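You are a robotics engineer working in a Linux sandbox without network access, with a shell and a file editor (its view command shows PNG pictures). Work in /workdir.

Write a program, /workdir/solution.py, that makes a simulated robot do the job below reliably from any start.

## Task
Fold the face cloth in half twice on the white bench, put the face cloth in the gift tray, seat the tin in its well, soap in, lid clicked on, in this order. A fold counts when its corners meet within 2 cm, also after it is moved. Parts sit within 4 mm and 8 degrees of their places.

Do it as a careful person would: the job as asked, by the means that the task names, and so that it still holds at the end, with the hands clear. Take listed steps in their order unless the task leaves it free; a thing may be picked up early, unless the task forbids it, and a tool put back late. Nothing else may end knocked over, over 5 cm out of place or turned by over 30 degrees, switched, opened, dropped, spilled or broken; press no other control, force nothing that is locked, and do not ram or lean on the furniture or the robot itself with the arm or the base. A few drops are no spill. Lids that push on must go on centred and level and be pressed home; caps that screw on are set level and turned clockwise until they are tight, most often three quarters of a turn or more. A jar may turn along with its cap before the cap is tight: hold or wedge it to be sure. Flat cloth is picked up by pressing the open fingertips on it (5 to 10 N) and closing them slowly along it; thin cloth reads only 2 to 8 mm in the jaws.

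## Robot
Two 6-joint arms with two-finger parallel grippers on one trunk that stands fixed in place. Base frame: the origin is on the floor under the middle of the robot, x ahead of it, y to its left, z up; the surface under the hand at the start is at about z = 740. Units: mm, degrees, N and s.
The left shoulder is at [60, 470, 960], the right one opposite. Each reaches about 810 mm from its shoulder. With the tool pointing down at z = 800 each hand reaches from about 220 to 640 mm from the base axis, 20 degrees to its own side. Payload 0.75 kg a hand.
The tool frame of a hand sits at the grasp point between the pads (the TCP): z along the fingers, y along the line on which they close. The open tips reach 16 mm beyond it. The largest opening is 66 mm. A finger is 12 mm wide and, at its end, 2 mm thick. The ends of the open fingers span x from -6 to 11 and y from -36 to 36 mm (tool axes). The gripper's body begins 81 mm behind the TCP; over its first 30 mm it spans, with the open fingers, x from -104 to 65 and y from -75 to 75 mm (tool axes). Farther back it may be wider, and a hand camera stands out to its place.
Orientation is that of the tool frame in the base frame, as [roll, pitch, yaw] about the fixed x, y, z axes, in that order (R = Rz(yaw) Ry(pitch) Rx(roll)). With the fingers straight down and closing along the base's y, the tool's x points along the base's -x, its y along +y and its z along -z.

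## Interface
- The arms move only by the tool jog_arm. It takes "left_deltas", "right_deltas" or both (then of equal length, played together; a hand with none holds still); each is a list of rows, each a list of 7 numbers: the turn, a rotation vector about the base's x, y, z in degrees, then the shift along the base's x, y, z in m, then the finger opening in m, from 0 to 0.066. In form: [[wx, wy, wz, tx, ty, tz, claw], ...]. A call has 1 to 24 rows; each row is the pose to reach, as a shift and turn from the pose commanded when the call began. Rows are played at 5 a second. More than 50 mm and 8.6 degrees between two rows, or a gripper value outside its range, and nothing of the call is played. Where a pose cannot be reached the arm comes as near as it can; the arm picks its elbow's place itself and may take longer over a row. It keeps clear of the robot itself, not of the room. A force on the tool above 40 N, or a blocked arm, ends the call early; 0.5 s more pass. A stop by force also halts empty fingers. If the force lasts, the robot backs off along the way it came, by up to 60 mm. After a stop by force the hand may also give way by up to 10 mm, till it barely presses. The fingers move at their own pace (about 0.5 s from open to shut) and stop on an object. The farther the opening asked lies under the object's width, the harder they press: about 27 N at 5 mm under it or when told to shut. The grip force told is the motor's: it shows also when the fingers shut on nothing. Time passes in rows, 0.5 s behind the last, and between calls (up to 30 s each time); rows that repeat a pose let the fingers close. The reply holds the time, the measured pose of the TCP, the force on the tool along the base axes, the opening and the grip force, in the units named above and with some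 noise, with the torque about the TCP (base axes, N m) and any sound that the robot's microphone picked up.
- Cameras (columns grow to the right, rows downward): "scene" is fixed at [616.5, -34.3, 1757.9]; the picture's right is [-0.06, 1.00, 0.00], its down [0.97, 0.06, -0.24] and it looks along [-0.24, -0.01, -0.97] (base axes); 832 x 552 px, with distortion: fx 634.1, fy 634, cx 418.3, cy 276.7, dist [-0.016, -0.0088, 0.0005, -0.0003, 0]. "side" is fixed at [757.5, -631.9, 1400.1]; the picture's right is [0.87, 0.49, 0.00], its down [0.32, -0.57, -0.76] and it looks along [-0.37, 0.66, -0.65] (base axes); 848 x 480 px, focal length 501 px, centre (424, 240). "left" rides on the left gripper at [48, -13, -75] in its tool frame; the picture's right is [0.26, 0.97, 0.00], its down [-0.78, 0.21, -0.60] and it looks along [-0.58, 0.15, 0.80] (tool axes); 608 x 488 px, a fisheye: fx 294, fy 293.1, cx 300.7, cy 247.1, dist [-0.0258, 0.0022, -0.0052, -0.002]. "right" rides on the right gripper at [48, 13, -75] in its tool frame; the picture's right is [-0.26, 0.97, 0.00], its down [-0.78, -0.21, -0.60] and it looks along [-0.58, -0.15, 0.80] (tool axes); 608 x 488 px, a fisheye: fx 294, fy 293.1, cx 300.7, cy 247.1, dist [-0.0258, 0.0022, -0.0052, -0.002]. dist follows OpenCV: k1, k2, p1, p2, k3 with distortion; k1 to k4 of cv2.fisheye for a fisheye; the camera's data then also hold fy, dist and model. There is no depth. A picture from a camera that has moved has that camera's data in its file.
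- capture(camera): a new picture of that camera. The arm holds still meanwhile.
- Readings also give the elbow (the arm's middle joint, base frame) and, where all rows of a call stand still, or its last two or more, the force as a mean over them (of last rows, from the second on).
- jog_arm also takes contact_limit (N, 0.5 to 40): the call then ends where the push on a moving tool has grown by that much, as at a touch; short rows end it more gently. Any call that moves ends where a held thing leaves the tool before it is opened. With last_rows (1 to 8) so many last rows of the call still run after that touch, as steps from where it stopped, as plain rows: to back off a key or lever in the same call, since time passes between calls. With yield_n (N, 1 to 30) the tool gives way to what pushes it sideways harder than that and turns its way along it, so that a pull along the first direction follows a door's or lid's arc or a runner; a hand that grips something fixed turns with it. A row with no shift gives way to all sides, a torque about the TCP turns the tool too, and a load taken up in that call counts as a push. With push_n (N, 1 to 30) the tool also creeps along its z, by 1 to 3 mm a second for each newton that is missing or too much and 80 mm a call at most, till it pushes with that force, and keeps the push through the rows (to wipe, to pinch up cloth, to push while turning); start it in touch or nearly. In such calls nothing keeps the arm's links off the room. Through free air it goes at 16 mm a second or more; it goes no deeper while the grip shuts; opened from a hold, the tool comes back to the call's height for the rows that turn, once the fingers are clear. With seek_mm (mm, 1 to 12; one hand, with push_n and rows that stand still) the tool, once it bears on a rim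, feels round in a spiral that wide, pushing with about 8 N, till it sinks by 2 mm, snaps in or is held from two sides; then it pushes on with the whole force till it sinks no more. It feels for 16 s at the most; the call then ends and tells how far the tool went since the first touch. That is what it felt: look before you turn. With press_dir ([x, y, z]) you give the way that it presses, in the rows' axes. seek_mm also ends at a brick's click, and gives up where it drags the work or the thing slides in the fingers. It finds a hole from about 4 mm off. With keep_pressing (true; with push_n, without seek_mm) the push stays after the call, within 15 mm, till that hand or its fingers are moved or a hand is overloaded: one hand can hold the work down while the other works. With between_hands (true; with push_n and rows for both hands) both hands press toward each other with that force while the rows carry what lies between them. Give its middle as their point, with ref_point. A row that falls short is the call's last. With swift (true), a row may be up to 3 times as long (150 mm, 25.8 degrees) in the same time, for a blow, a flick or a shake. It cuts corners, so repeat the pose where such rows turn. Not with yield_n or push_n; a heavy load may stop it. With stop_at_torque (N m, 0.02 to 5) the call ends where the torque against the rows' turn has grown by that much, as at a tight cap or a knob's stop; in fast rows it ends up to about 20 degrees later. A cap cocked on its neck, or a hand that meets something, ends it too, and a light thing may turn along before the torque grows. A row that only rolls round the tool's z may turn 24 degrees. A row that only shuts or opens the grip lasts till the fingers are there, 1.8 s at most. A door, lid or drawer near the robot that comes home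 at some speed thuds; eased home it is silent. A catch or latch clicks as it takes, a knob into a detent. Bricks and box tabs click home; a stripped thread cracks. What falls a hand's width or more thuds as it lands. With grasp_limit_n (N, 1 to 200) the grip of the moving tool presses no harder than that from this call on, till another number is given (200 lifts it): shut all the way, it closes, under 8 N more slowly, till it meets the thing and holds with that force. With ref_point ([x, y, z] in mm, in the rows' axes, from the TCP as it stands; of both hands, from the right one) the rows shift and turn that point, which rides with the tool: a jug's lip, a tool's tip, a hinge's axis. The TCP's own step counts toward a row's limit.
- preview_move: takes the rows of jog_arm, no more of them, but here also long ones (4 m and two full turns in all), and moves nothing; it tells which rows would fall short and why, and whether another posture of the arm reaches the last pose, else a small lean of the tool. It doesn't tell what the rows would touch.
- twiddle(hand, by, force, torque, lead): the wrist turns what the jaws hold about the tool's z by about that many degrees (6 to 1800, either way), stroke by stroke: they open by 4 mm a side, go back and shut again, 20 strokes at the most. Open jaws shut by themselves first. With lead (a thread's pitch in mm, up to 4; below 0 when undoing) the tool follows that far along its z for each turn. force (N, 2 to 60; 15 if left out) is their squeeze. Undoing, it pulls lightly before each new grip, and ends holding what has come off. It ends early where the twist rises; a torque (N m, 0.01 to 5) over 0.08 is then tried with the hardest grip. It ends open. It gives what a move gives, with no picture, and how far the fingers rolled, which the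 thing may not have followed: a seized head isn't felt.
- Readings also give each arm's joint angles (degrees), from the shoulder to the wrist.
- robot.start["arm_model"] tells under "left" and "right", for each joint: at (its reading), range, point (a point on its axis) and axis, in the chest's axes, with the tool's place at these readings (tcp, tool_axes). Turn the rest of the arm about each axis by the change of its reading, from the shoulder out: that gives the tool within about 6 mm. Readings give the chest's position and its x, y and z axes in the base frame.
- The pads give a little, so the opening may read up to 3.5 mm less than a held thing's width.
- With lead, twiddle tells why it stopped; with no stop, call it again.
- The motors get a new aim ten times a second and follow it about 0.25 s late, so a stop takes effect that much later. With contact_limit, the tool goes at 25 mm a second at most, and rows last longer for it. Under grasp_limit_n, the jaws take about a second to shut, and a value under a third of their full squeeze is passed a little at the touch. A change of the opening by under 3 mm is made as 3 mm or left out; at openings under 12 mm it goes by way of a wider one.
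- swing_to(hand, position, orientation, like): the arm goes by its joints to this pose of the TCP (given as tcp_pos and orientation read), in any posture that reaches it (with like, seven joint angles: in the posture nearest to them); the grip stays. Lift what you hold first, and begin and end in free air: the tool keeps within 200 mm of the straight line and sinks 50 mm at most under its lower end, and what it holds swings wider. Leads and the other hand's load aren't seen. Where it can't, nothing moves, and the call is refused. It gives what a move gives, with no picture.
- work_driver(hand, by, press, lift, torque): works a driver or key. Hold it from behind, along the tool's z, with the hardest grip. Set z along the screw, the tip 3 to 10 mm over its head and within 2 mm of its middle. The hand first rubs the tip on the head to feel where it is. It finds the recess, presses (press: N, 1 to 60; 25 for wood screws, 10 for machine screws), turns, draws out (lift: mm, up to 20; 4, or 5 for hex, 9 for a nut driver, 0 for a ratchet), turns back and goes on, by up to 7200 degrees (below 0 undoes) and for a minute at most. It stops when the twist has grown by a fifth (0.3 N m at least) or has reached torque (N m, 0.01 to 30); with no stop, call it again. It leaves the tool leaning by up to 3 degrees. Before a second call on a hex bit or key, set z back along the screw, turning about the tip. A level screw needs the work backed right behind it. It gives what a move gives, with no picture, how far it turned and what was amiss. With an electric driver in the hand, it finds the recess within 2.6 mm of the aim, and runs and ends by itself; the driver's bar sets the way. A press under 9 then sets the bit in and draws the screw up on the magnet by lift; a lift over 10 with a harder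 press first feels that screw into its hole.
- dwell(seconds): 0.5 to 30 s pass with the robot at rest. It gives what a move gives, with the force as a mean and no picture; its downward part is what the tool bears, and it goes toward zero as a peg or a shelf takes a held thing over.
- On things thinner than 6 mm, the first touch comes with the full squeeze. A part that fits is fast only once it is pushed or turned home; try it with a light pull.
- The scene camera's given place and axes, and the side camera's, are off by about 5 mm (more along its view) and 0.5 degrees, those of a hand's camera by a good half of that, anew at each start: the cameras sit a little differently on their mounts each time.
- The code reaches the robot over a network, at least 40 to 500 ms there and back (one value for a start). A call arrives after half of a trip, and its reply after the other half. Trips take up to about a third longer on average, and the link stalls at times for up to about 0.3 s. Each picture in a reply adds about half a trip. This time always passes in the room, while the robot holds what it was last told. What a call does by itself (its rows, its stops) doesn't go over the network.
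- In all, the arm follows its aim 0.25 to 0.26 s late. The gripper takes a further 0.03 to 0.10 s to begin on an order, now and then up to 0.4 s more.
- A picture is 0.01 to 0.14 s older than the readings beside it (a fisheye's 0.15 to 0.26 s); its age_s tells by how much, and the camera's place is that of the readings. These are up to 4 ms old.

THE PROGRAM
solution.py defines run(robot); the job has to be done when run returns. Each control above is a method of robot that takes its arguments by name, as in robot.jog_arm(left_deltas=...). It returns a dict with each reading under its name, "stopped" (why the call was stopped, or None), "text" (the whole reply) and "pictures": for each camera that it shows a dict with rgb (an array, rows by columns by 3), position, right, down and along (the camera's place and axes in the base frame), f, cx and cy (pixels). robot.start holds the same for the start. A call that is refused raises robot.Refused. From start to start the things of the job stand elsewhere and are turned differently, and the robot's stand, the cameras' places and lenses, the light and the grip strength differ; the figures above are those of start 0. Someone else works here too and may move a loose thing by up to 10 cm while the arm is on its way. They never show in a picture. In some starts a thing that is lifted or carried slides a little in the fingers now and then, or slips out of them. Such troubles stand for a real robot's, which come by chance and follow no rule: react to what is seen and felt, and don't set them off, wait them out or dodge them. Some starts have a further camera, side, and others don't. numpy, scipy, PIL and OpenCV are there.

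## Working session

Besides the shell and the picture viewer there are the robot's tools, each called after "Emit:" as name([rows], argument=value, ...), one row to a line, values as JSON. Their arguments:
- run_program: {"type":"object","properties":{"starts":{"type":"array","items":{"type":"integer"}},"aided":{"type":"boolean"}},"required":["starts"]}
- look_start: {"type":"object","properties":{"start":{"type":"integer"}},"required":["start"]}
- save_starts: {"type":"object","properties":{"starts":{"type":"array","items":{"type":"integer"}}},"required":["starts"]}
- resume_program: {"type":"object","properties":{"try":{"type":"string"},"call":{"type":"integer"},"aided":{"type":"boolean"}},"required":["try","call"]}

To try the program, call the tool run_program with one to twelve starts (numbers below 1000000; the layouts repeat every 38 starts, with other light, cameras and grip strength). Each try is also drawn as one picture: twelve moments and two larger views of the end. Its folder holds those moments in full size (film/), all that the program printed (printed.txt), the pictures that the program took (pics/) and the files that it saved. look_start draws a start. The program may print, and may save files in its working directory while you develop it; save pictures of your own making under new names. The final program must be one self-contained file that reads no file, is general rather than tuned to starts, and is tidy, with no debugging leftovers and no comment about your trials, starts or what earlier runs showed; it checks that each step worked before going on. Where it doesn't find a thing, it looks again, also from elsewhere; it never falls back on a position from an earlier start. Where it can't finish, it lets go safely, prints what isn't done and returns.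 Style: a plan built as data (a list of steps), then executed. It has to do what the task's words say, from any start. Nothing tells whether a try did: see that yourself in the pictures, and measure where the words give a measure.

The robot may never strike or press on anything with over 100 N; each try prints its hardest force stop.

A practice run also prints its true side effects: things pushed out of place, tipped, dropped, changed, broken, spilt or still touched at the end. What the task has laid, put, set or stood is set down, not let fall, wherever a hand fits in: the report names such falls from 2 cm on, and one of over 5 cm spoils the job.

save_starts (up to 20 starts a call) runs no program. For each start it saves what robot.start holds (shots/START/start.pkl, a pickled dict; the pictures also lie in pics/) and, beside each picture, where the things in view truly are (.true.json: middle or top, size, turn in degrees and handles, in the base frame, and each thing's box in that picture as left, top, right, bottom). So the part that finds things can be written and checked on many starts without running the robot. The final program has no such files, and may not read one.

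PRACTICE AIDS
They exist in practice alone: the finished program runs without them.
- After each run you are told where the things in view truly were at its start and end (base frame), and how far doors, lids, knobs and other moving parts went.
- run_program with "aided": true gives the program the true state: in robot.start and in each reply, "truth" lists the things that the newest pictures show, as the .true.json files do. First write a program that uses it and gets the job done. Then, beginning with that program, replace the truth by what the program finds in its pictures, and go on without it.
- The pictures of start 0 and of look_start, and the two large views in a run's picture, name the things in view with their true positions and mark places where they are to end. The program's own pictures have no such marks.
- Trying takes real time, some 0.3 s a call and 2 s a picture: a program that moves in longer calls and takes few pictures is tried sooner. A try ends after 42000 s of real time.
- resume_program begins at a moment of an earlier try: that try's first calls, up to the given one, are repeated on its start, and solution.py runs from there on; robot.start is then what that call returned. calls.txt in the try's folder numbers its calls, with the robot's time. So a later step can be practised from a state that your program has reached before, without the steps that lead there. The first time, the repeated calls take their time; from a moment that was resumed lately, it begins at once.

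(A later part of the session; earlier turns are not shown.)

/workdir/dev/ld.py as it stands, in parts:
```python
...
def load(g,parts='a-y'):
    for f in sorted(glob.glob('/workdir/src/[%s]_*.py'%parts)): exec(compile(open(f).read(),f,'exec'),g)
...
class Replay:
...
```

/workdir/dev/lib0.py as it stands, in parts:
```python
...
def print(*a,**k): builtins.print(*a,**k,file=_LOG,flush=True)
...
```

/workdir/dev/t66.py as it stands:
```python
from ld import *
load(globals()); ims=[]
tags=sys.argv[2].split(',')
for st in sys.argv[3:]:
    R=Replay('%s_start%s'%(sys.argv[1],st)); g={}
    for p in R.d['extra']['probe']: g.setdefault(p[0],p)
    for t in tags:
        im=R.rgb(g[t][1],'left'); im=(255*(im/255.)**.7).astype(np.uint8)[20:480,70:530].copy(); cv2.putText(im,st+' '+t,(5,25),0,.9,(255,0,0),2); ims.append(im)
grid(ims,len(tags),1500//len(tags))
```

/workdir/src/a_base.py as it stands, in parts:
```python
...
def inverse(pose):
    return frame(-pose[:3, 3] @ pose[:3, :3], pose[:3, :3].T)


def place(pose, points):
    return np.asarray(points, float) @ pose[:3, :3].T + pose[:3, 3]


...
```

Emit:
run_program(starts=[76,78,79,80,81,85,88,89,92,97,102,107], aided=true)

```text
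start 76: the program ran to its end; ended at 248 s after 137 calls; force stops 0; side effects: none; picture: runs/029_start76/film.png
truly, at the start (base frame, mm): face cloth middle [528.0, -172.0, 743.0], its own corners [[333.0, -66.0, 743.0], [420.0, -355.0, 743.0], [713.0, -274.0, 743.0], [626.0, 15.0, 743.0]], 100% lying open; white bench top [680.0, 190.0, 740.0], turned -90.0 degrees; gift tray top [572.0, 248.0, 745.0], turned -95.0 degrees; gift tray middle [569.0, 210.0, 754.0], turned -95.0 degrees; soap tin middle [330.0, 313.0, 760.0], turned -129.0 degrees; round soap middle [366.0, 205.0, 758.0], turned 90.0 degrees; soap tin lid middle [318.0, 130.0, 752.0], turned -172.0 degrees; tin board middle [366.0, 205.0, 743.0], turned -90.0 degrees; folded yellow t-shirt middle [503.0, 556.0, 775.0], turned -89.0 degrees; folded yellow t-shirt middle [520.0, 561.0, 755.0], turned -91.0 degrees; shirt board middle [510.0, 560.0, 743.0], turned -90.0 degrees
truly, at the end (base frame, mm): face cloth middle [571.0, 264.0, 760.0], its own corners [[646.0, 311.0, 786.0], [622.0, 309.0, 790.0], [632.0, 298.0, 788.0], [646.0, 331.0, 791.0]], 27% lying open; white bench top [680.0, 190.0, 740.0], turned -90.0 degrees; gift tray top [572.0, 248.0, 745.0], turned -95.0 degrees; gift tray middle [569.0, 210.0, 754.0], turned -95.0 degrees; soap tin middle [328.0, 328.0, 760.0], turned -128.0 degrees; round soap middle [365.0, 220.0, 758.0], turned 90.0 degrees; soap tin lid middle [309.0, 141.0, 750.0], turned -166.0 degrees; folded yellow t-shirt middle [503.0, 556.0, 775.0], turned -89.0 degrees; folded yellow t-shirt middle [520.0, 561.0, 755.0], turned -91.0 degrees; shirt board middle [510.0, 560.0, 743.0], turned -90.0 degrees; tin board middle [365.0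, 221.0, 743.0], turned -89.0 degrees
f9 c33 f33 c30 f30 c35

start 78: the program ran to its end; ended at 249 s after 146 calls; force stops 0; side effects: none; picture: runs/029_start78/film.png
truly, at the start (base frame, mm): face cloth middle [535.0, -55.0, 743.0], its own corners [[354.0, 73.0, 743.0], [406.0, -224.0, 743.0], [706.0, -178.0, 743.0], [654.0, 119.0, 743.0]], 100% lying open; white bench top [680.0, 290.0, 740.0], turned -90.0 degrees; gift tray top [560.0, 337.0, 745.0], turned -95.0 degrees; gift tray middle [557.0, 300.0, 754.0], turned -95.0 degrees; soap tin middle [366.0, 395.0, 760.0], turned 90.0 degrees; round soap middle [366.0, 305.0, 758.0], turned 90.0 degrees; soap tin lid middle [340.0, 192.0, 752.0], turned 126.0 degrees; tin board middle [366.0, 305.0, 743.0], turned -90.0 degrees; folded yellow t-shirt middle [504.0, 656.0, 775.0], turned -89.0 degrees; folded yellow t-shirt middle [521.0, 661.0, 755.0], turned -91.0 degrees; shirt board middle [510.0, 660.0, 743.0], turned -90.0 degrees
truly, at the end (base frame, mm): face cloth middle [552.0, 346.0, 766.0], its own corners [[642.0, 391.0, 772.0], [615.0, 397.0, 778.0], [621.0, 378.0, 799.0], [632.0, 385.0, 769.0]], 24% lying open; white bench top [680.0, 290.0, 740.0], turned -90.0 degrees; gift tray top [561.0, 338.0, 745.0], turned -95.0 degrees; gift tray middle [557.0, 300.0, 754.0], turned -95.0 degrees; soap tin middle [366.0, 395.0, 760.0], turned 90.0 degrees; round soap middle [366.0, 305.0, 758.0], turned 90.0 degrees; soap tin lid middle [340.0, 192.0, 752.0], turned 126.0 degrees; tin board middle [366.0, 305.0, 743.0], turned -90.0 degrees; folded yellow t-shirt middle [504.0, 656.0, 775.0], turned -89.0 degrees; folded yellow t-shirt middle [521.0, 661.0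, 755.0], turned -91.0 degrees; shirt board middle [510.0, 660.0, 743.0], turned -90.0 degrees
f14 c19 f19 c23 f23 c27

start 79: the program ran to its end; ended at 284 s after 148 calls; force stops 0; side effects: none; picture: runs/029_start79/film.png
truly, at the start (base frame, mm): face cloth middle [547.0, -192.0, 743.0], its own corners [[358.0, -77.0, 743.0], [430.0, -370.0, 743.0], [726.0, -303.0, 743.0], [654.0, -10.0, 743.0]], 100% lying open; white bench top [680.0, 190.0, 740.0], turned -90.0 degrees; gift tray top [585.0, 233.0, 745.0], turned -105.0 degrees; gift tray middle [576.0, 197.0, 754.0], turned -105.0 degrees; soap tin middle [311.0, 336.0, 758.0], turned 29.0 degrees; round soap middle [366.0, 205.0, 758.0], turned 90.0 degrees; soap tin lid middle [332.0, 109.0, 752.0], turned -157.0 degrees; tin board middle [366.0, 205.0, 743.0], turned -90.0 degrees; folded yellow t-shirt middle [504.0, 556.0, 775.0], turned -89.0 degrees
truly, at the end (base frame, mm): face cloth middle [599.0, 255.0, 759.0], its own corners [[686.0, 304.0, 761.0], [674.0, 309.0, 768.0], [675.0, 298.0, 770.0], [685.0, 317.0, 772.0]], 27% lying open; white bench top [680.0, 190.0, 740.0], turned -90.0 degrees; gift tray top [585.0, 233.0, 745.0], turned -105.0 degrees; gift tray middle [576.0, 197.0, 754.0], turned -105.0 degrees; soap tin middle [311.0, 336.0, 758.0], turned 29.0 degrees; round soap middle [366.0, 205.0, 758.0], turned 90.0 degrees; soap tin lid middle [332.0, 109.0, 752.0], turned -157.0 degrees; folded yellow t-shirt middle [504.0, 556.0, 775.0], turned -89.0 degrees; folded yellow t-shirt middle [521.0, 561.0, 755.0], turned -91.0 degrees; shirt board middle [510.0, 560.0, 743.0], turned -90.0 degrees; tin board middle [366.0, 205.0, 743.0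], turned -90.0 degrees
f12 c10 f10 c7 f7 c21

start 80: the program ran to its end; ended at 237 s after 151 calls; force stops 0; side effects: none; picture: runs/029_start80/film.png
truly, at the start (base frame, mm): face cloth middle [502.0, -126.0, 743.0], its own corners [[343.0, 29.0, 743.0], [348.0, -273.0, 743.0], [652.0, -274.0, 743.0], [647.0, 28.0, 743.0]], 100% lying open; white bench top [680.0, 290.0, 740.0], turned -90.0 degrees; gift tray top [564.0, 348.0, 745.0], turned -90.0 degrees; gift tray middle [564.0, 311.0, 754.0], turned -90.0 degrees; soap tin middle [352.0, 421.0, 760.0], turned 68.0 degrees; round soap middle [366.0, 305.0, 758.0], turned 90.0 degrees; soap tin lid middle [331.0, 190.0, 752.0], turned 15.0 degrees; tin board middle [366.0, 305.0, 743.0], turned -90.0 degrees; folded yellow t-shirt middle [503.0, 656.0, 775.0], turned -89.0 degrees; folded yellow t-shirt middle [520.0, 661.0, 755.0], turned -91.0 degrees; shirt board middle [510.0, 660.0, 743.0], turned -90.0 degrees
truly, at the end (base frame, mm): face cloth middle [562.0, 366.0, 761.0], its own corners [[637.0, 436.0, 755.0], [624.0, 428.0, 761.0], [633.0, 413.0, 774.0], [623.0, 452.0, 748.0]], 28% lying open; white bench top [680.0, 290.0, 740.0], turned -90.0 degrees; gift tray top [565.0, 349.0, 745.0], turned -90.0 degrees; gift tray middle [565.0, 312.0, 754.0], turned -90.0 degrees; soap tin middle [352.0, 421.0, 760.0], turned 68.0 degrees; round soap middle [366.0, 305.0, 758.0], turned 90.0 degrees; soap tin lid middle [331.0, 190.0, 752.0], turned 15.0 degrees; tin board middle [366.0, 305.0, 743.0], turned -90.0 degrees; folded yellow t-shirt middle [503.0, 656.0, 775.0], turned -89.0 degrees; folded yellow t-shirt middle [520.0, 661.0, 755.0], turned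 -91.0 degrees; shirt board middle [510.0, 660.0, 743.0], turned -90.0 degrees
f16 c29 f29 c18 f18 c40

start 81: the program ran to its end; ended at 259 s after 149 calls; force stops 0; side effects: none; picture: runs/029_start81/film.png
truly, at the start (base frame, mm): face cloth middle [569.0, -114.0, 743.0], its own corners [[411.0, 41.0, 743.0], [414.0, -261.0, 743.0], [718.0, -263.0, 743.0], [714.0, 39.0, 743.0]], 100% lying open; white bench top [730.0, 290.0, 740.0], turned -90.0 degrees; gift tray top [622.0, 327.0, 745.0], turned -88.0 degrees; gift tray middle [623.0, 290.0, 754.0], turned -88.0 degrees; soap tin middle [409.0, 383.0, 760.0], turned 87.0 degrees; round soap middle [404.0, 293.0, 758.0], turned 87.0 degrees; soap tin lid middle [399.0, 203.0, 752.0], turned 87.0 degrees; tin board middle [404.0, 293.0, 743.0], turned -93.0 degrees; folded yellow t-shirt middle [553.0, 656.0, 775.0], turned -89.0 degrees; folded yellow t-shirt middle [570.0, 661.0, 755.0], turned -91.0 degrees; shirt board middle [560.0, 660.0, 743.0], turned -90.0 degrees
truly, at the end (base frame, mm): face cloth middle [624.0, 336.0, 762.0], its own corners [[702.0, 393.0, 750.0], [693.0, 396.0, 753.0], [699.0, 397.0, 767.0], [698.0, 386.0, 748.0]], 24% lying open; white bench top [730.0, 290.0, 740.0], turned -90.0 degrees; gift tray top [622.0, 329.0, 745.0], turned -88.0 degrees; gift tray middle [623.0, 292.0, 754.0], turned -88.0 degrees; soap tin middle [409.0, 383.0, 760.0], turned 87.0 degrees; round soap middle [404.0, 293.0, 758.0], turned 87.0 degrees; soap tin lid middle [399.0, 203.0, 752.0], turned 87.0 degrees; tin board middle [404.0, 293.0, 743.0], turned -93.0 degrees; folded yellow t-shirt middle [553.0, 656.0, 775.0], turned -89.0 degrees; folded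 yellow t-shirt middle [570.0, 661.0, 755.0], turned -91.0 degrees; shirt board middle [560.0, 660.0, 743.0], turned -90.0 degrees
f12 c22 f22 c34 f34 c11

start 85: the program ran to its end; ended at 273 s after 140 calls; force stops 0; side effects: none; picture: runs/029_start85/film.png
truly, at the start (base frame, mm): face cloth middle [456.0, -69.0, 743.0], its own corners [[299.0, 87.0, 743.0], [300.0, -215.0, 743.0], [604.0, -219.0, 743.0], [602.0, 83.0, 743.0]], 100% lying open; white bench top [630.0, 290.0, 740.0], turned -90.0 degrees; gift tray top [520.0, 356.0, 745.0], turned -91.0 degrees; gift tray middle [519.0, 318.0, 754.0], turned -91.0 degrees; soap tin middle [289.0, 445.0, 759.0], turned -29.0 degrees; round soap middle [316.0, 305.0, 758.0], turned 90.0 degrees; soap tin lid middle [274.0, 185.0, 751.0], turned -123.0 degrees; tin board middle [316.0, 305.0, 743.0], turned -90.0 degrees; folded yellow t-shirt middle [453.0, 656.0, 775.0], turned -89.0 degrees; folded yellow t-shirt middle [470.0, 661.0, 755.0], turned -91.0 degrees; shirt board middle [460.0, 660.0, 743.0], turned -90.0 degrees
truly, at the end (base frame, mm): face cloth middle [519.0, 371.0, 765.0], its own corners [[600.0, 413.0, 756.0], [597.0, 419.0, 761.0], [611.0, 405.0, 782.0], [590.0, 408.0, 750.0]], 23% lying open; white bench top [630.0, 290.0, 740.0], turned -90.0 degrees; gift tray top [521.0, 358.0, 745.0], turned -91.0 degrees; gift tray middle [520.0, 320.0, 754.0], turned -91.0 degrees; soap tin middle [289.0, 445.0, 759.0], turned -29.0 degrees; round soap middle [316.0, 305.0, 758.0], turned 90.0 degrees; soap tin lid middle [274.0, 185.0, 751.0], turned -123.0 degrees; folded yellow t-shirt middle [453.0, 656.0, 775.0], turned -89.0 degrees; tin board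 middle [316.0, 305.0, 743.0], turned -90.0 degrees; folded yellow t-shirt middle [470.0, 661.0, 755.0], turned -91.0 degrees; shirt board middle [460.0, 660.0, 743.0], turned -90.0 degrees
f12 c15 f15 c17 f17 c21

start 88: the program ran to its end; ended at 256 s after 135 calls; force stops 0; side effects: none; picture: runs/029_start88/film.png
truly, at the start (base frame, mm): face cloth middle [496.0, -126.0, 743.0], its own corners [[314.0, 1.0, 743.0], [368.0, -296.0, 743.0], [668.0, -248.0, 743.0], [614.0, 49.0, 743.0]], 100% lying open; white bench top [680.0, 240.0, 740.0], turned -90.0 degrees; gift tray top [584.0, 297.0, 745.0], turned -96.0 degrees; gift tray middle [580.0, 259.0, 754.0], turned -96.0 degrees; soap tin middle [366.0, 345.0, 760.0], turned 90.0 degrees; round soap middle [366.0, 255.0, 758.0], turned 90.0 degrees; soap tin lid middle [332.0, 175.0, 752.0], turned -69.0 degrees; tin board middle [366.0, 255.0, 743.0], turned -90.0 degrees; folded yellow t-shirt middle [503.0, 606.0, 775.0], turned -89.0 degrees; folded yellow t-shirt middle [520.0, 611.0, 755.0], turned -91.0 degrees; shirt board middle [510.0, 610.0, 743.0], turned -90.0 degrees
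truly, at the end (base frame, mm): face cloth middle [586.0, 314.0, 765.0], its own corners [[671.0, 355.0, 771.0], [658.0, 358.0, 783.0], [667.0, 340.0, 795.0], [668.0, 346.0, 763.0]], 24% lying open; white bench top [680.0, 240.0, 740.0], turned -90.0 degrees; gift tray top [584.0, 297.0, 745.0], turned -96.0 degrees; gift tray middle [580.0, 259.0, 754.0], turned -96.0 degrees; soap tin middle [366.0, 345.0, 760.0], turned 90.0 degrees; round soap middle [366.0, 255.0, 758.0], turned 90.0 degrees; soap tin lid middle [332.0, 175.0, 752.0], turned -69.0 degrees; folded yellow t-shirt middle [503.0, 606.0, 775.0], turned -89.0 degrees; folded yellow t-shirt middle [520.0, 611.0, 755.0], turned -91.0 degrees; shirt board middle [510.0, 610.0, 743.0], turned -90.0 degrees; tin board middle [366.0, 255.0, 743.0], turned -90.0 degrees
f10 c11 f11 c23 f23 c20

start 89: the program ran to its end; ended at 252 s after 144 calls; force stops 0; side effects: none; picture: runs/029_start89/film.png
truly, at the start (base frame, mm): face cloth middle [450.0, -85.0, 743.0], its own corners [[250.0, 11.0, 743.0], [351.0, -274.0, 743.0], [639.0, -177.0, 743.0], [538.0, 107.0, 743.0]], 100% lying open; white bench top [630.0, 290.0, 740.0], turned -90.0 degrees; gift tray top [539.0, 345.0, 745.0], turned -96.0 degrees; gift tray middle [534.0, 308.0, 754.0], turned -96.0 degrees; soap tin middle [283.0, 389.0, 760.0], turned 67.0 degrees; round soap middle [313.0, 312.0, 758.0], turned 89.0 degrees; soap tin lid middle [292.0, 196.0, 752.0], turned 141.0 degrees; tin board middle [313.0, 312.0, 743.0], turned -91.0 degrees; folded yellow t-shirt middle [454.0, 656.0, 775.0], turned -89.0 degrees; folded yellow t-shirt middle [471.0, 661.0, 755.0], turned -91.0 degrees; shirt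 board middle [460.0, 660.0, 743.0], turned -90.0 degrees
truly, at the end (base frame, mm): face cloth middle [542.0, 359.0, 763.0], its own corners [[631.0, 403.0, 767.0], [623.0, 403.0, 775.0], [627.0, 384.0, 779.0], [625.0, 400.0, 754.0]], 25% lying open; white bench top [630.0, 290.0, 740.0], turned -90.0 degrees; gift tray top [539.0, 345.0, 745.0], turned -96.0 degrees; gift tray middle [534.0, 308.0, 754.0], turned -96.0 degrees; soap tin middle [283.0, 389.0, 760.0], turned 67.0 degrees; round soap middle [313.0, 312.0, 758.0], turned 89.0 degrees; soap tin lid middle [292.0, 196.0, 752.0], turned 141.0 degrees; folded yellow t-shirt middle [454.0, 656.0, 775.0], turned -89.0 degrees; tin board middle [313.0, 312.0, 743.0], turned -91.0 degrees; folded yellow t-shirt middle [471.0, 661.0, 755.0], turned -91.0 degrees; shirt board middle [460.0, 660.0, 743.0], turned -90.0 degrees
f8 c14 f14 c14 f14 c19

start 92: the program ran to its end; ended at 219 s after 143 calls; force stops 0; side effects: none; picture: runs/029_start92/film.png
truly, at the start (base frame, mm): face cloth middle [510.0, -221.0, 743.0], its own corners [[323.0, -102.0, 743.0], [389.0, -397.0, 743.0], [687.0, -335.0, 743.0], [620.0, -41.0, 743.0]], 100% lying open; white bench top [680.0, 190.0, 740.0], turned -90.0 degrees; gift tray top [579.0, 231.0, 745.0], turned -102.0 degrees; gift tray middle [572.0, 195.0, 754.0], turned -102.0 degrees; soap tin middle [366.0, 295.0, 760.0], turned 90.0 degrees; round soap middle [366.0, 205.0, 758.0], turned 90.0 degrees; soap tin lid middle [317.0, 132.0, 751.0], turned 95.0 degrees; tin board middle [366.0, 205.0, 743.0], turned -90.0 degrees; folded yellow t-shirt middle [504.0, 556.0, 775.0], turned -89.0 degrees; folded yellow t-shirt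 middle [521.0, 561.0, 755.0], turned -91.0 degrees; shirt board middle [510.0, 560.0, 743.0], turned -90.0 degrees
truly, at the end (base frame, mm): face cloth middle [595.0, 232.0, 759.0], its own corners [[679.0, 270.0, 766.0], [666.0, 286.0, 777.0], [671.0, 270.0, 782.0], [678.0, 291.0, 761.0]], 28% lying open; white bench top [680.0, 190.0, 740.0], turned -90.0 degrees; gift tray top [579.0, 232.0, 745.0], turned -102.0 degrees; gift tray middle [572.0, 196.0, 754.0], turned -102.0 degrees; soap tin middle [366.0, 295.0, 760.0], turned 90.0 degrees; round soap middle [366.0, 205.0, 758.0], turned 90.0 degrees; soap tin lid middle [317.0, 132.0, 751.0], turned 95.0 degrees; folded yellow t-shirt middle [504.0, 556.0, 775.0], turned -89.0 degrees; folded yellow t-shirt middle [521.0, 561.0, 755.0], turned -91.0 degrees; shirt board middle [510.0, 560.0, 743.0], turned -90.0 degrees; tin board middle [366.0, 205.0, 743.0], turned -90.0 degrees
f17 c20 f20 c18 f18 c22

start 97: the program ran to its end; ended at 222 s after 149 calls; force stops 0; side effects: none; picture: runs/029_start97/film.png
truly, at the start (base frame, mm): face cloth middle [504.0, -21.0, 743.0], its own corners [[371.0, 157.0, 743.0], [328.0, -142.0, 743.0], [628.0, -191.0, 743.0], [671.0, 108.0, 743.0]], 100% lying open; white bench top [680.0, 340.0, 740.0], turned -90.0 degrees; gift tray top [582.0, 378.0, 745.0], turned -105.0 degrees; gift tray middle [573.0, 342.0, 754.0], turned -105.0 degrees; soap tin middle [313.0, 426.0, 759.0], turned -143.0 degrees; round soap middle [361.0, 349.0, 758.0], turned 91.0 degrees; soap tin lid middle [307.0, 266.0, 751.0], turned -110.0 degrees; tin board middle [361.0, 349.0, 743.0], turned -89.0 degrees; folded yellow t-shirt middle [504.0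, 706.0, 775.0], turned -89.0 degrees
truly, at the end (base frame, mm): face cloth middle [603.0, 406.0, 763.0], its own corners [[690.0, 448.0, 773.0], [687.0, 448.0, 779.0], [683.0, 442.0, 793.0], [682.0, 435.0, 763.0]], 24% lying open; white bench top [680.0, 340.0, 740.0], turned -90.0 degrees; gift tray top [582.0, 378.0, 745.0], turned -105.0 degrees; gift tray middle [573.0, 342.0, 754.0], turned -105.0 degrees; soap tin middle [313.0, 426.0, 759.0], turned -143.0 degrees; round soap middle [361.0, 349.0, 758.0], turned 91.0 degrees; soap tin lid middle [307.0, 266.0, 751.0], turned -110.0 degrees; tin board middle [361.0, 349.0, 743.0], turned -89.0 degrees; folded yellow t-shirt middle [504.0, 706.0, 775.0], turned -89.0 degrees; folded yellow t-shirt middle [521.0, 711.0, 755.0], turned -91.0 degrees; shirt board middle [510.0, 710.0, 743.0], turned -90.0 degrees
f14 c13 f13 c15 f15 c16

start 102: the program ran to its end; ended at 171 s after 117 calls; force stops 0; side effects: none; picture: runs/029_start102/film.png
truly, at the start (base frame, mm): face cloth middle [521.0, -64.0, 743.0], its own corners [[360.0, 88.0, 743.0], [369.0, -214.0, 743.0], [673.0, -210.0, 743.0], [663.0, 92.0, 743.0]], 100% lying open; white bench top [680.0, 290.0, 740.0], turned -90.0 degrees; gift tray top [568.0, 325.0, 745.0], turned -91.0 degrees; gift tray middle [567.0, 288.0, 754.0], turned -91.0 degrees; soap tin middle [337.0, 445.0, 760.0], turned -170.0 degrees; round soap middle [355.0, 335.0, 758.0], turned 90.0 degrees; soap tin lid middle [335.0, 206.0, 752.0], turned -51.0 degrees; tin board middle [355.0, 335.0, 743.0], turned -90.0 degrees; folded yellow t-shirt middle [504.0, 656.0, 775.0], turned -89.0 degrees; folded yellow t-shirt middle [521.0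, 661.0, 755.0], turned -91.0 degrees; shirt board middle [510.0, 660.0, 743.0], turned -90.0 degrees
truly, at the end (base frame, mm): face cloth middle [361.0, 25.0, 753.0], its own corners [[439.0, 96.0, 753.0], [405.0, 88.0, 768.0], [415.0, 75.0, 774.0], [435.0, 117.0, 743.0]], 30% lying open; white bench top [680.0, 290.0, 740.0], turned -90.0 degrees; gift tray top [568.0, 325.0, 745.0], turned -91.0 degrees; gift tray middle [567.0, 288.0, 754.0], turned -91.0 degrees; soap tin middle [337.0, 445.0, 760.0], turned -170.0 degrees; round soap middle [355.0, 335.0, 758.0], turned 90.0 degrees; soap tin lid middle [335.0, 206.0, 752.0], turned -51.0 degrees; tin board middle [355.0, 335.0, 743.0], turned -90.0 degrees; folded yellow t-shirt middle [504.0, 656.0, 775.0], turned -89.0 degrees; folded yellow t-shirt middle [521.0, 661.0, 755.0], turned -91.0 degrees; shirt board middle [510.0, 660.0, 743.0], turned -90.0 degrees
f19 c36 f36 c46

start 107: the program ran to its end; ended at 225 s after 144 calls; force stops 0; side effects: none; picture: runs/029_start107/film.png
truly, at the start (base frame, mm): face cloth middle [434.0, -138.0, 743.0], its own corners [[293.0, 33.0, 743.0], [265.0, -268.0, 743.0], [566.0, -302.0, 743.0], [594.0, -1.0, 743.0]], 100% lying open; white bench top [630.0, 240.0, 740.0], turned -90.0 degrees; gift tray top [518.0, 281.0, 745.0], turned -93.0 degrees; gift tray middle [516.0, 243.0, 754.0], turned -93.0 degrees; soap tin middle [284.0, 339.0, 760.0], turned 95.0 degrees; round soap middle [307.0, 265.0, 758.0], turned 86.0 degrees; soap tin lid middle [301.0, 175.0, 752.0], turned 86.0 degrees; tin board middle [307.0, 265.0, 743.0], turned -94.0 degrees; folded yellow t-shirt middle [453.0, 606.0, 775.0], turned -89.0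 degrees; folded yellow t-shirt middle [470.0, 611.0, 755.0], turned -91.0 degrees; shirt board middle [460.0, 610.0, 743.0], turned -90.0 degrees
truly, at the end (base frame, mm): face cloth middle [517.0, 280.0, 761.0], its own corners [[600.0, 328.0, 781.0], [579.0, 330.0, 786.0], [585.0, 324.0, 790.0], [596.0, 338.0, 761.0]], 26% lying open; white bench top [630.0, 240.0, 740.0], turned -90.0 degrees; gift tray top [518.0, 281.0, 745.0], turned -93.0 degrees; gift tray middle [516.0, 243.0, 754.0], turned -93.0 degrees; soap tin middle [284.0, 339.0, 760.0], turned 95.0 degrees; round soap middle [307.0, 265.0, 758.0], turned 86.0 degrees; soap tin lid middle [301.0, 175.0, 752.0], turned 86.0 degrees; folded yellow t-shirt middle [453.0, 606.0, 775.0], turned -89.0 degrees; folded yellow t-shirt middle [470.0, 611.0, 755.0], turned -91.0 degrees; shirt board middle [460.0, 610.0, 743.0], turned -90.0 degrees; tin board middle [307.0, 265.0, 743.0], turned -94.0 degrees
f12 c17 f17 c19 f19 c21
```

```bash
cd /workdir && cat > dev/t67.py <<'E'
from ld import *
load(globals())
I=lambda a:' '.join('%3d'%round(x) for x in np.ravel(a))
tags=sys.argv[2].split(','); cycles=[int(c) for c in sys.argv[3]]
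for run in sorted(glob.glob('runs/%s_*'%sys.argv[1]),key=lambda r:int(r.split('start')[1])):
    st=run.split('start')[1]
    if sys.argv[4:] and st not in sys.argv[4:]: continue
    R=Replay(run[5:]); pr=R.d['extra']['probe']; idx=[i for i,p in enumerate(pr) if p[0]=='fold2']+[len(pr)]
    for cyc,(i,j) in enumerate(zip(idx,idx[1:])):
        if cyc not in cycles: continue
        Q=pr[j-1][7]; print(st,'cyc',cyc,{k:Q[k] for k in('gap','steep','tip3','lean') if k in Q}); K=None; seen=set()
        for p in pr[i:j]:
            if p[5] is not None: K=p[5]
            if p[0] not in tags or p[0] in seen: continue
            seen.add(p[0]); c=place(inverse(K),p[2]); w=p[4]['left']; t=place(inverse(K)@p[8]['left'],[(3.5,w/2+2,16),(3.5,-w/2,16)])
            print('   %-8s'%p[0],' |'.join(I(c[k]) for k in(3,0,1,2)),'|| lo',I(t[0]),'up',I(t[1,[0,2]]),'w %4.1f'%w,'s %d'%np.linalg.norm(p[2][:,None,:2]-p[2][:,:2],axis=2).max())
E
python3 dev/t67.py 029 touch3,under3,pinch3,down3,open3,carried 0
```

```text
76 cyc 0 {'gap': 16, 'steep': 58, 'tip3': 55, 'lean': 1}
   touch3     5   0   3 | -3  -3   9 |  0  -7  15 |  9  -9  30 || lo -11 -23   2 up  51  18 w 62.0 s 13
   under3    22  -1   2 | 19  -3   9 |  7  -8  37 | 27  -6  49 || lo  23 -21   2 up  49  18 w 28.0 s 20
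   pinch3    31  -2   7 | 27  -3  14 | 11  -8  43 | 22  -7  46 || lo  31 -21   8 up  44  15 w 12.5 s 21
   down3     31  -9  18 | 25  -9  26 |  9 -19  55 | 19 -12  58 || lo  30 -27  20 up  41  27 w 11.5 s 24
   open3     -8  -9  12 |-11  -9  17 |-19 -23  47 |-10 -17  53 || lo -10 -27   7 up  52  23 w 61.7 s 17
   carried  -67 -34  12 |-47 -19  11 |-40 -34  16 |-34 -27  22 || lo -15 -30  92 up  48 106 w 62.4 s 33
78 cyc 0 {'gap': 13, 'steep': 58, 'tip3': 55, 'lean': 0}
   touch3    13   3   3 |  4   2  12 |  1  -2  17 | 10   1  28 || lo  -9 -21   1 up  54  15 w 62.2 s 12
   under3    26  -3   2 | 26   3  14 | 24  -2  20 | 31   0  53 || lo  32 -22   3 up  53  16 w 22.6 s 7
   pinch3    33  -3   3 | 31   2  18 | 29  -2  25 | 27   1  53 || lo  37 -21   8 up  49  15 w 12.2 s 7
   down3     34 -11   6 | 36   0  20 | 33  -6  30 | 31  -4  56 || lo  41 -25  11 up  52  18 w 10.9 s 11
   open3     26 -12   6 | 13   6  30 | 10  -5  33 | 21  -2  50 || lo -11 -22   6 up  53  19 w 62.7 s 21
   carried    6   4   9 |  1   9  14 | -2 -10  16 |  5  -8  36 || lo -13 -23  99 up  51 111 w 62.6 s 19
79 cyc 0 {'gap': 19, 'steep': 58, 'tip3': 55, 'lean': 13}
   touch3     9   2   3 |  1   0   9 | -1  -5  14 |  7  -7  26 || lo  -6 -21   2 up  54  23 w 62.0 s 12
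   under3    15  -2   3 | 16  -1  10 | 13  -8  14 | 11 -12  46 || lo  15 -23   2 up  46  20 w 33.5 s 12
   pinch3    24  -2   3 | 22  -4  15 | 20 -11  23 | 16 -14  52 || lo  26 -24   8 up  37  15 w 11.3 s 13
   down3     20  -5  13 | 19  -5  25 | 16  -9  36 | 11 -12  65 || lo  22 -24  21 up  33  27 w 10.0 s 12
   open3     18  -9   9 | 11  -8  37 | 16 -12  41 | 27 -13  56 || lo -12 -27   2 up  49  21 w 61.9 s 16
   carried    0  -7   6 | -6  -6  16 | -7 -14  22 | -6 -16  37 || lo -17 -29  91 up  45 108 w 62.3 s 10
80 cyc 0 {'gap': 16, 'steep': 67, 'tip3': 55, 'lean': 0}
   touch3    15   5   3 |  8   3  11 |  0   3  17 | 13   2  26 || lo -10 -22   3 up  52  19 w 61.8 s 15
   under3    16   4   4 | 13   2  15 |  8   0  18 | 20   2  38 || lo  16 -21   3 up  51  19 w 36.2 s 12
   pinch3    19  -2  15 | 21  -2  27 | 21  -2  32 | 26   1  51 || lo  30 -20  14 up  42  20 w 10.4 s 7
   down3     14  -5  26 | 16  -4  31 | 15  -3  39 | 18  -2  60 || lo  25 -23  24 up  36  29 w  9.3 s 5
   open3     13   4  20 | -1  11  27 |-12  -4  33 |  4  -2  49 || lo -15 -26  10 up  47  26 w 61.5 s 26
   carried    9   3  21 | -5  10  25 |-19  -9  32 | -5  -6  46 || lo -15 -25 106 up  47 121 w 61.5 s 29
81 cyc 0 {'gap': 16, 'steep': 58, 'tip3': 10, 'lean': 11}
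   touch3    11   7   3 | -1   4   8 |  4   1  15 |  6   1  25 || lo  -7 -21   3 up  55  20 w 62.0 s 12
   under3    21   1   2 | 17   0   6 |  8  -7  37 | 25  -6  55 || lo  23 -23   3 up  48  18 w 27.7 s 17
   pinch3    34   2   6 | 29   2   9 | 14 -11  44 | 19  -7  51 || lo  31 -23   7 up  43  15 w 12.2 s 23
   down3     37  -2  15 | 31  -2  18 | 15 -16  53 | 20 -11  60 || lo  33 -27  16 up  45  24 w 11.6 s 26
   open3     29  -8   3 | 11   1  16 | 12  -7  30 | 20  -6  45 || lo -10 -28   3 up  52  19 w 62.0 s 20
   carried   24  -8   3 |  9   1   3 |  3  -8  16 |  2  -6  28 || lo -13 -29  90 up  49 104 w 61.7 s 22
85 cyc 0 {'gap': 13, 'steep': 58, 'tip3': 10, 'lean': 0}
   touch3    11   3   3 |  8   2   9 |  1   0  16 | 17   4  26 || lo  -9 -21   3 up  53  16 w 62.0 s 16
   under3    24  -4   2 | 26   1  15 | 23  -1  21 | 35   2  43 || lo  32 -21   3 up  53  16 w 22.4 s 13
   pinch3    40  -2   8 | 32   1  21 | 30  -2  29 | 33   3  46 || lo  40 -22  11 up  52  19 w 12.0 s 10
   down3     38  -8   8 | 32  -5  22 | 29  -7  31 | 32  -2  48 || lo  38 -27  13 up  50  20 w 11.6 s 9
   open3     26  -5   3 | 14   5  28 |  9   2  32 | 29   8  46 || lo -11 -21   7 up  51  20 w 62.0 s 19
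   carried   15   0   3 |  7   2  11 |  0  -3   9 |  7   5  31 || lo -12 -22 100 up  51 112 w 62.0 s 15
88 cyc 0 {'gap': 19, 'steep': 58, 'tip3': 10, 'lean': 4}
   touch3     4   3   3 | -1   1  10 | -1  -3  15 | 10  -2  25 || lo -13 -23   2 up  49  21 w 62.7 s 11
   under3    19   3   3 | 16   3   9 | 14  -2  16 | 27   0  43 || lo  20 -20   2 up  51  21 w 33.9 s 13
   pinch3    32   5   9 | 27   4  17 | 24  -2  25 | 26   0  45 || lo  32 -20  12 up  44  19 w 11.5 s 10
   down3     31  -3  16 | 26  -4  24 | 22  -9  33 | 23  -8  52 || lo  30 -27  19 up  41  26 w 10.9 s 10
   open3      8   4   3 |  2   5   8 | -1   0  13 | 11   3  24 || lo -17 -24   5 up  44  24 w 61.9 s 12
   carried    7   3   3 |  1   4   8 | -2  -1  13 |  9   2  23 || lo -17 -23 100 up  45 117 w 61.9 s 11
89 cyc 0 {'gap': 16, 'steep': 67, 'tip3': 10, 'lean': 0}
   touch3     5   7   3 |  0   5   9 |  0   5  16 | 10   5  29 || lo -10 -22   2 up  52  18 w 62.0 s 10
   under3    15   4   4 | 13   5   9 |  9   3  19 | 21   5  45 || lo  15 -21   2 up  50  18 w 37.1 s 12
   pinch3    28   4   9 | 23   3  19 | 20   2  30 | 27   2  53 || lo  28 -22  10 up  42  16 w 12.9 s 8
   down3     30  -3  10 | 25  -3  19 | 22  -4  30 | 28  -4  54 || lo  30 -28  12 up  43  18 w 12.5 s 8
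   open3     31   0   5 | 13   6  33 | 19   4  41 | 36   5  53 || lo -12 -23   2 up  50  18 w 62.4 s 22
   carried   15   2   3 |  2   7  15 |  1   5  23 |  5   7  38 || lo -15 -25  92 up  47 107 w 62.0 s 14
92 cyc 0 {'gap': 16, 'steep': 58, 'tip3': 55, 'lean': 9}
   touch3    15   5   3 |  8   1  11 | -1  -3  16 |  9  -1  27 || lo -11 -23   6 up  51  22 w 62.3 s 17
   under3    18   3   3 | 18  -3  18 |  7  -6  27 | 25  -1  44 || lo  23 -21   7 up  49  23 w 29.1 s 18
   pinch3    22   0   6 | 24   4  19 | 13 -12  38 | 24   0  42 || lo  31 -20  13 up  42  19 w 10.9 s 19
   down3     26  -1  18 | 25  -1  31 | 14 -14  48 | 23  -5  52 || lo  33 -25  24 up  42  29 w  8.2 s 17
   open3     22  -1  13 | 21   1  20 |  3 -10  30 | 17  -1  37 || lo -15 -25  11 up  47  27 w 62.0 s 20
   carried   10  -3  20 | 11  -1  28 | -5 -14  33 |  9  -3  41 || lo -15 -24 105 up  47 119 w 61.9 s 20
97 cyc 0 {'gap': 13, 'steep': 58, 'tip3': 55, 'lean': 12}
   touch3    14   8   3 |  1   4   6 |  9   9  14 | 10   5  25 || lo  -6 -20   2 up  56  16 w 61.7 s 13
   under3    28   2   2 | 24  -1   3 | 16   4  36 | 31   1  55 || lo  32 -22   3 up  52  15 w 21.8 s 15
   pinch3    37   5   6 | 34   2   6 | 19   4  44 | 26   1  53 || lo  37 -22   8 up  49  15 w 12.0 s 18
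   down3     30  -3  12 | 26  -5  17 | 15  -2  55 | 23  -3  66 || lo  33 -26  20 up  44  27 w 10.4 s 15
   open3     33  -5   7 |  8   2  27 | 17   2  41 | 22   1  50 || lo -14 -25   5 up  50  18 w 62.7 s 25
   carried   12  -2   3 |  2   3   5 |  0   2  18 | -1  -3  30 || lo -17 -28  94 up  46 105 w 62.4 s 13
102 cyc 0 {'gap': 19, 'steep': 58, 'tip3': 55, 'lean': 0}
   touch3    20  10   3 | 13   9   9 |  1   6  12 | 13   8  26 || lo  -9 -20   1 up  52  20 w 62.0 s 19
   under3    16   3   3 | 13   4  12 |  9  -1  13 | 15   2  40 || lo  14 -23   1 up  45  19 w 34.5 s 8
   pinch3    23  -6   6 | 27   3  17 | 25  -2  22 | 22   0  48 || lo  29 -24  10 up  39  17 w 10.1 s 9
   down3     21  -6  19 | 24   1  28 | 21  -3  36 | 18  -1  59 || lo  27 -26  23 up  36  28 w  8.8 s 7
   open3    -13  -5  13 |-15  -1  19 |-19 -14  48 | -2 -12  63 || lo -11 -26   7 up  50  25 w 61.6 s 17
   carried  -52  11   3 |-38  14  13 |-38 -18  21 |-24 -13  41 || lo -16 -29  92 up  45 109 w 62.0 s 36
107 cyc 0 {'gap': 16, 'steep': 67, 'tip3': 55, 'lean': 0}
   touch3    11   4   3 | -1   2  10 |  4  -3  15 |  9  -5  27 || lo -11 -22   2 up  51  18 w 62.3 s 12
   under3    13   0   3 |  8   0   9 | 10  -6  34 | 19  -6  40 || lo  14 -22   2 up  50  17 w 37.4 s 12
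   pinch3    28  -1   3 | 24   1  12 | 17  -6  45 | 25  -5  47 || lo  28 -23   8 up  41  13 w 11.9 s 12
   down3     24  -4  15 | 21  -2  27 | 11 -11  59 | 21  -7  62 || lo  25 -25  23 up  37  28 w 10.8 s 13
   open3      5  -1  17 | -3   1  23 |  2 -12  36 | 10  -9  43 || lo -17 -27   3 up  46  18 w 62.6 s 16
   carried   -3  -2  11 |-13  -2  14 |-11 -18  27 | -8 -17  36 || lo -18 -29  95 up  45 109 w 61.9 s 17
```

```bash
cd /workdir && python3 dev/t66.py 029 touch3,under3,pinch3,open3,carried 76 78 88 89
```

```text
(no output)
```

View /workdir/dev/img/a.png

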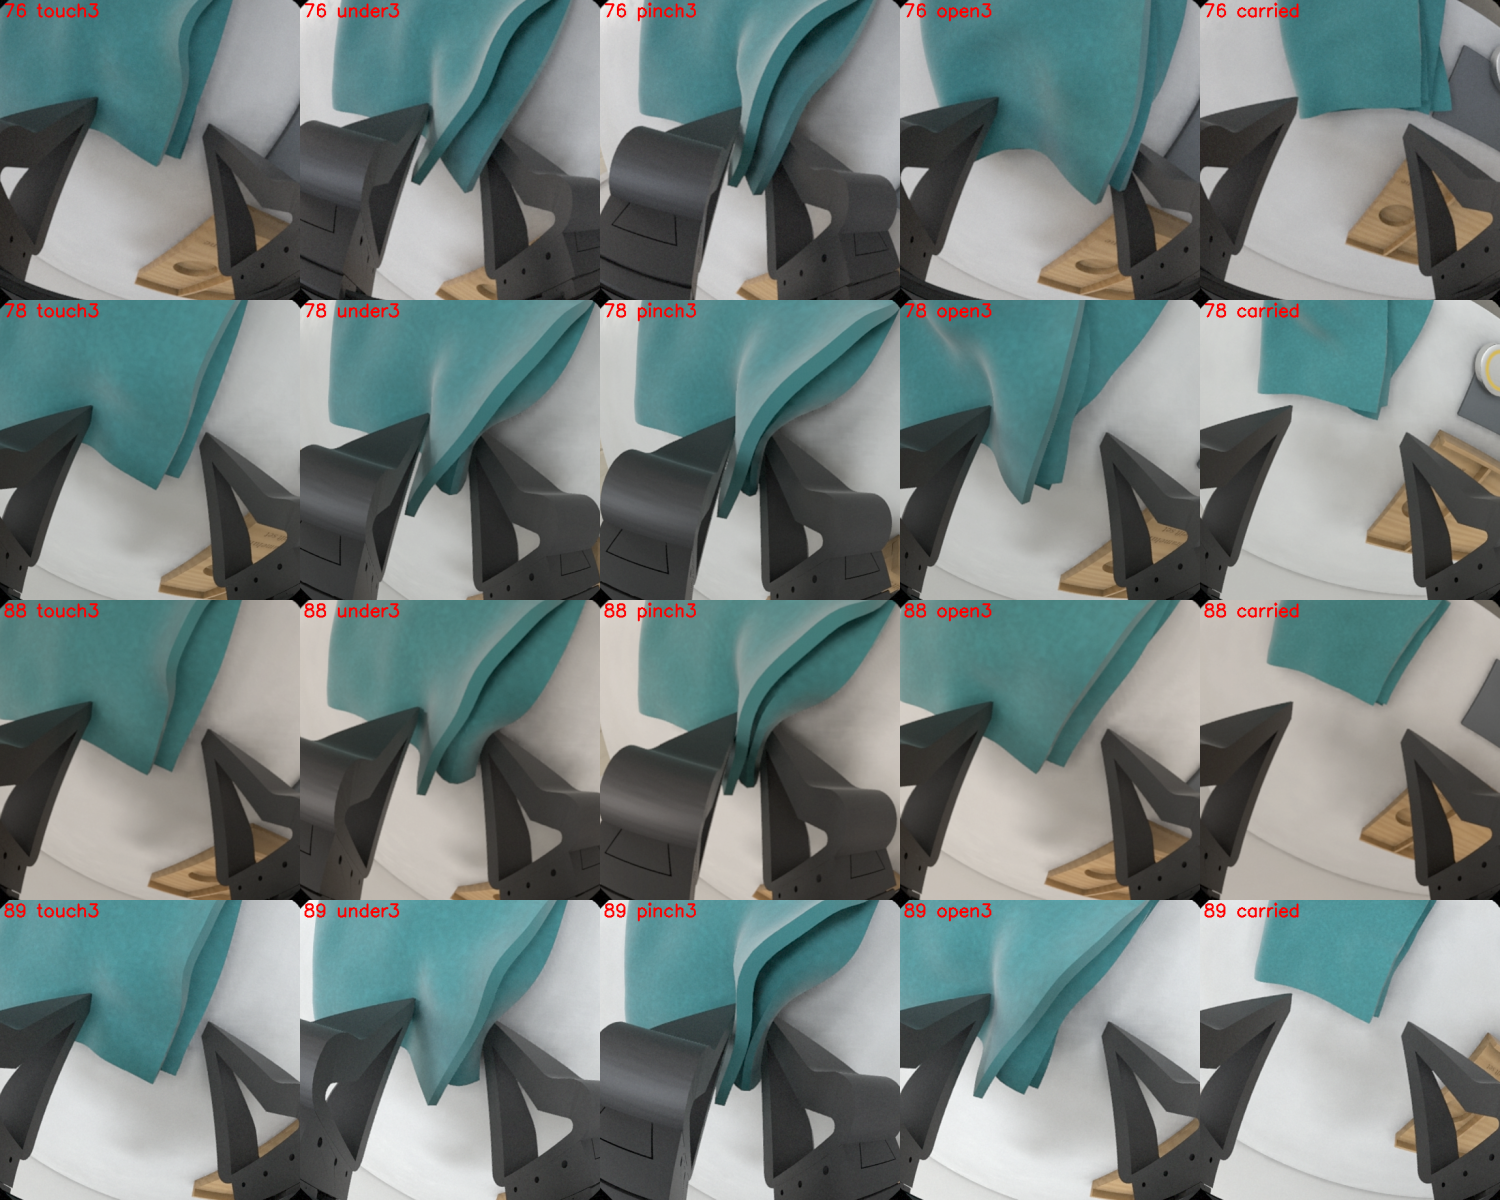

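```bash
cd /workdir && cat > dev/t68.py <<'E'
from ld import *
load(globals())
I=lambda a:' '.join('%3d'%round(x) for x in np.ravel(a))
keys=sys.argv[2].split(','); rows=[]
for run in sorted(glob.glob('runs/%s_*'%sys.argv[1]),key=lambda r:int(r.split('start')[1])):
    st=run.split('start')[1]
    R=Replay(run[5:]); pr=R.d['extra'].get('probe',[]); idx=[i for i,p in enumerate(pr) if p[0]=='fold2']+[len(pr)]
    for cyc,(i,j) in enumerate(zip(idx,idx[1:])):
        Q=pr[j-1][7]; K=None; g={}
        for p in pr[i:j]:
            if p[5] is not None: K=p[5]
            w=p[4]['left']; g.setdefault(p[0],(place(inverse(K),p[2]),place(inverse(K)@p[8]['left'],[(3.5,w/2+2,16),(3.5,-w/2,16)]),w))
        if 'carried' not in g: continue
        a,b=g['fold2'][0],g['carried'][0]; sp=lambda c:np.linalg.norm(c[:,None,:2]-c[:,:2],axis=2).max()
        d=(b-b[2])-(a-a[2]); o=[3,0,1]
        rows.append((I([Q[k] for k in keys]),'%3s.%d'%(st,cyc),I([g[t][1][0,2] for t in('touch3','down3','open3')]),I([g['pinch3'][2],g['down3'][2]]),I((a-a[2])[o,:2]),I(d[o,0]),I(d[o,1]),I(b[:,:2].mean(0)),I(b[[3,0,1,2],2]),I([sp(a),sp(b)])))
print(keys,'|st|lo z touch,down,open|w|before c3 c0 c1 (xy rel c2)|dx 3 0 1|dy 3 0 1|mean|z|spread')
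for r in sorted(rows): print(*r,sep='|')
E
python3 dev/t68.py 029 tip3,steep,gap
```

```text
['tip3', 'steep', 'gap'] |st|lo z touch,down,open|w|before c3 c0 c1 (xy rel c2)|dx 3 0 1|dy 3 0 1|mean|z|spread
 10  58  13| 76.1|  8  13   8| 10  10|-33   7  -9  13  -8  -4|  8   4  -3| 11   4  -1| 25  -1|  3  11  17  23| 34  30
 10  58  13| 85.0|  3  13   7| 12  12| -1   0  -4  -1 -12  -4| 10   5   6| -5  -2  -4|  7   1|  3  11   9  31| 13  15
 10  58  13| 89.2|  4  11   3| 13  13| -2   3 -11   5 -14  -5|-13  -8  -4| -7  -3  -2|  5   5|  9  22  30  34| 15  19
 10  58  13| 92.1|  8  14   7| 11   8|  1   0   2   2 -15  -9|  2   0   1| -3  -1   1| 14  -1| 15  22  24  34| 21  19
 10  58  16| 80.1|  3  12   4| 13  12| 12   9  -1  16 -15  -2|-15  -4  -1| -5  -4  -1|  3   0| 17  25  32  40| 30  19
 10  58  16| 81.0|  3  16   3| 12  12|  6   7  -6   4  -1   0| 16  13   2| -9   3  -2|  9  -6|  3   3  16  28| 12  22
 10  58  16| 88.2|  2  15   4| 14  13|  5   9  -8  10 -14  -4|-11  -7  -3| -9  -8  -7|  6  -1| 18  26  38  50| 23  20
 10  58  16|107.1|  2  17   4| 15  13|  5  15  -5  15  -3  -1|-19  -4  -1| -2  -2  -1|-11  -1|  3  10  17  27| 17  19
 10  58  19| 78.1|  1  19   8| 13  12|  1  12  -4  17  -7  -2|  3   3  -2|  1   2  -1|  5  -2| 16  23  25  48| 19  24
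 10  58  19| 81.2|  3  13   4| 12  12| 34   2   9  10   4   0|-23  -5  -3| -3  -7  -6|  4   1|  3   5   8  22| 34  11
 10  58  19| 88.0|  2  19   5| 12  11| -5   5 -10   3 -10  -1|  3   2  -1| -4  -1  -2|  3   2|  3   8  13  23| 10  11
 10  58  19| 97.1|  3  22   3| 14  13| 13   1   3   6   1   5| -9 -14  -5| -5  -5  -3| -7   7|  6  10  23  36| 13  16
 10  67  16| 79.1|  2  21   2| 13  12|  6   8   0  10  -1   2| -2   0   0| -3  -3  -2|  2   2|  9  18  23  39| 10   7
 10  67  16| 85.2|  3   9   3| 13  12| 11 -10  -1  -3  -6  -9|-13  -7  -8|-11  -8  -5| 10   1|  5  11  16  37| 17  21
 10  67  16| 89.0|  2  12   2| 13  12| -1   1  -8  -1  -8  -1| 10   5   3| -6   1  -1|  6   5|  3  15  23  38|  8  14
 10  67  16|102.1|  1  13   2| 11   9|-24  27 -11  28 -15  -4|-14  -6   0| -1  -1  -4| 10  -9|  3  13  28  34| 36  47
 55  58  13| 78.0|  1  11   6| 12  11|  7   3  -2   2  -7  -2| -5  -1   0|  9  15   0|  2  -1|  9  14  16  36| 15  19
 55  58  13| 80.2|  3  16   4| 12  10| -3   4  -5  12 -16  -3|-36 -18   1|-14  -8  -6|-16 -11|  3  10  16  29| 19  40
 55  58  13| 81.1|  5  22   7| 12  11| 22  -2   7   7   1  -2| 12   1   3|  7   4   2| 11   2|  3   7  12  26| 22  34
 55  58  13| 97.0|  2  20   5| 12  10|  7   3  -7  -1   0   5|  6  10   1| -2   7   0|  3   0|  3   5  18  30| 15  13
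 55  58  13|107.2|  4  17   9| 13  11|-15  12 -10  13  -4  -2|  0   5  -2| -2   2  -4| 14  -7| 16  36  41  45| 19  21
 55  58  16| 76.0|  2  20   7| 12  12|  0   8  -8   5  -6   1|-34  -6   0|-15   3  -8|-47 -28| 12  11  16  22|  9  34
 55  58  16| 79.2|  3  18   7| 13  11|  3   6  -1   7  -1   0|-24  -8  -9| -1   2  -4|-27  -4| 27  16  23  25|  7  21
 55  58  16| 89.1|  3  21   7| 14  10|  9  -4  -3   0  -5  -2|-13  -9  -8|  7   2  -6|-29   3| 20  31  36  45| 14  15
 55  58  16| 92.0|  6  24  11| 11   8|  8   5   1   2  -8  -2| -7   1  -6| -5   0  -9|  7  -5| 20  28  33  41| 17  21
 55  58  19| 76.2|  2  18   9| 10   9|-28  11  -9  15 -10  -7| -6  -5   0|  0  -2  -4| -2 -18| 46  41  45  43| 30  36
 55  58  19| 79.0|  2  21   2| 11  10|  3  10  -5   8  -7   3|  2   4   6| -1   2  -1| -5 -10|  6  16  22  37| 12  10
 55  58  19| 85.1|  3  22   2| 14  12|  9  -5   1  -3  -6  -8|  2  -2   0| -5   0  -1|  0  -8|  4  14  12  37| 15  17
 55  58  19| 92.2|  6  20   3| 11   9|  3  -3   2   1 -13 -10|-25  -4  -2|  6   7   2|  2   6| 16  21  32  37| 19  22
 55  58  19|102.0|  1  23   7| 10   9|  8   4   2   3 -11  -1|-35 -16  -3| 20  23  -5|-38  -2|  3  13  21  41| 20  36
 55  67  16| 78.2|  1   9   1| 10   9|  4  13  -2  19  -9  -4|-12 -13 -10| -3   1  -4| 11 -15| 24  27  33  54| 24  28
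 55  67  16| 80.0|  3  24  10| 10   9|  5   3  -2   1 -11   0|  8   1  -3|  7  15  -3| -5   0| 21  25  32  46| 16  30
 55  67  16| 88.1|  2  23  11| 13  11| -2   1  -8   1 -11  -4|  6  -1  -3|  9   8  -1|-10  -5| 14  18  27  41| 11  23
 55  67  16| 97.2|  3  16  10| 14  12|  4  -4 -11   0  -4   2|  3   2  -3|  5   5   1|-22   6| 18  29  35  48| 16  16
 55  67  16|107.0|  2  23   3| 12  11|  4   9  -8   6  -3   2|  0   2   0|  6   9  -3| -9 -10| 11  14  27  36| 12  17
```

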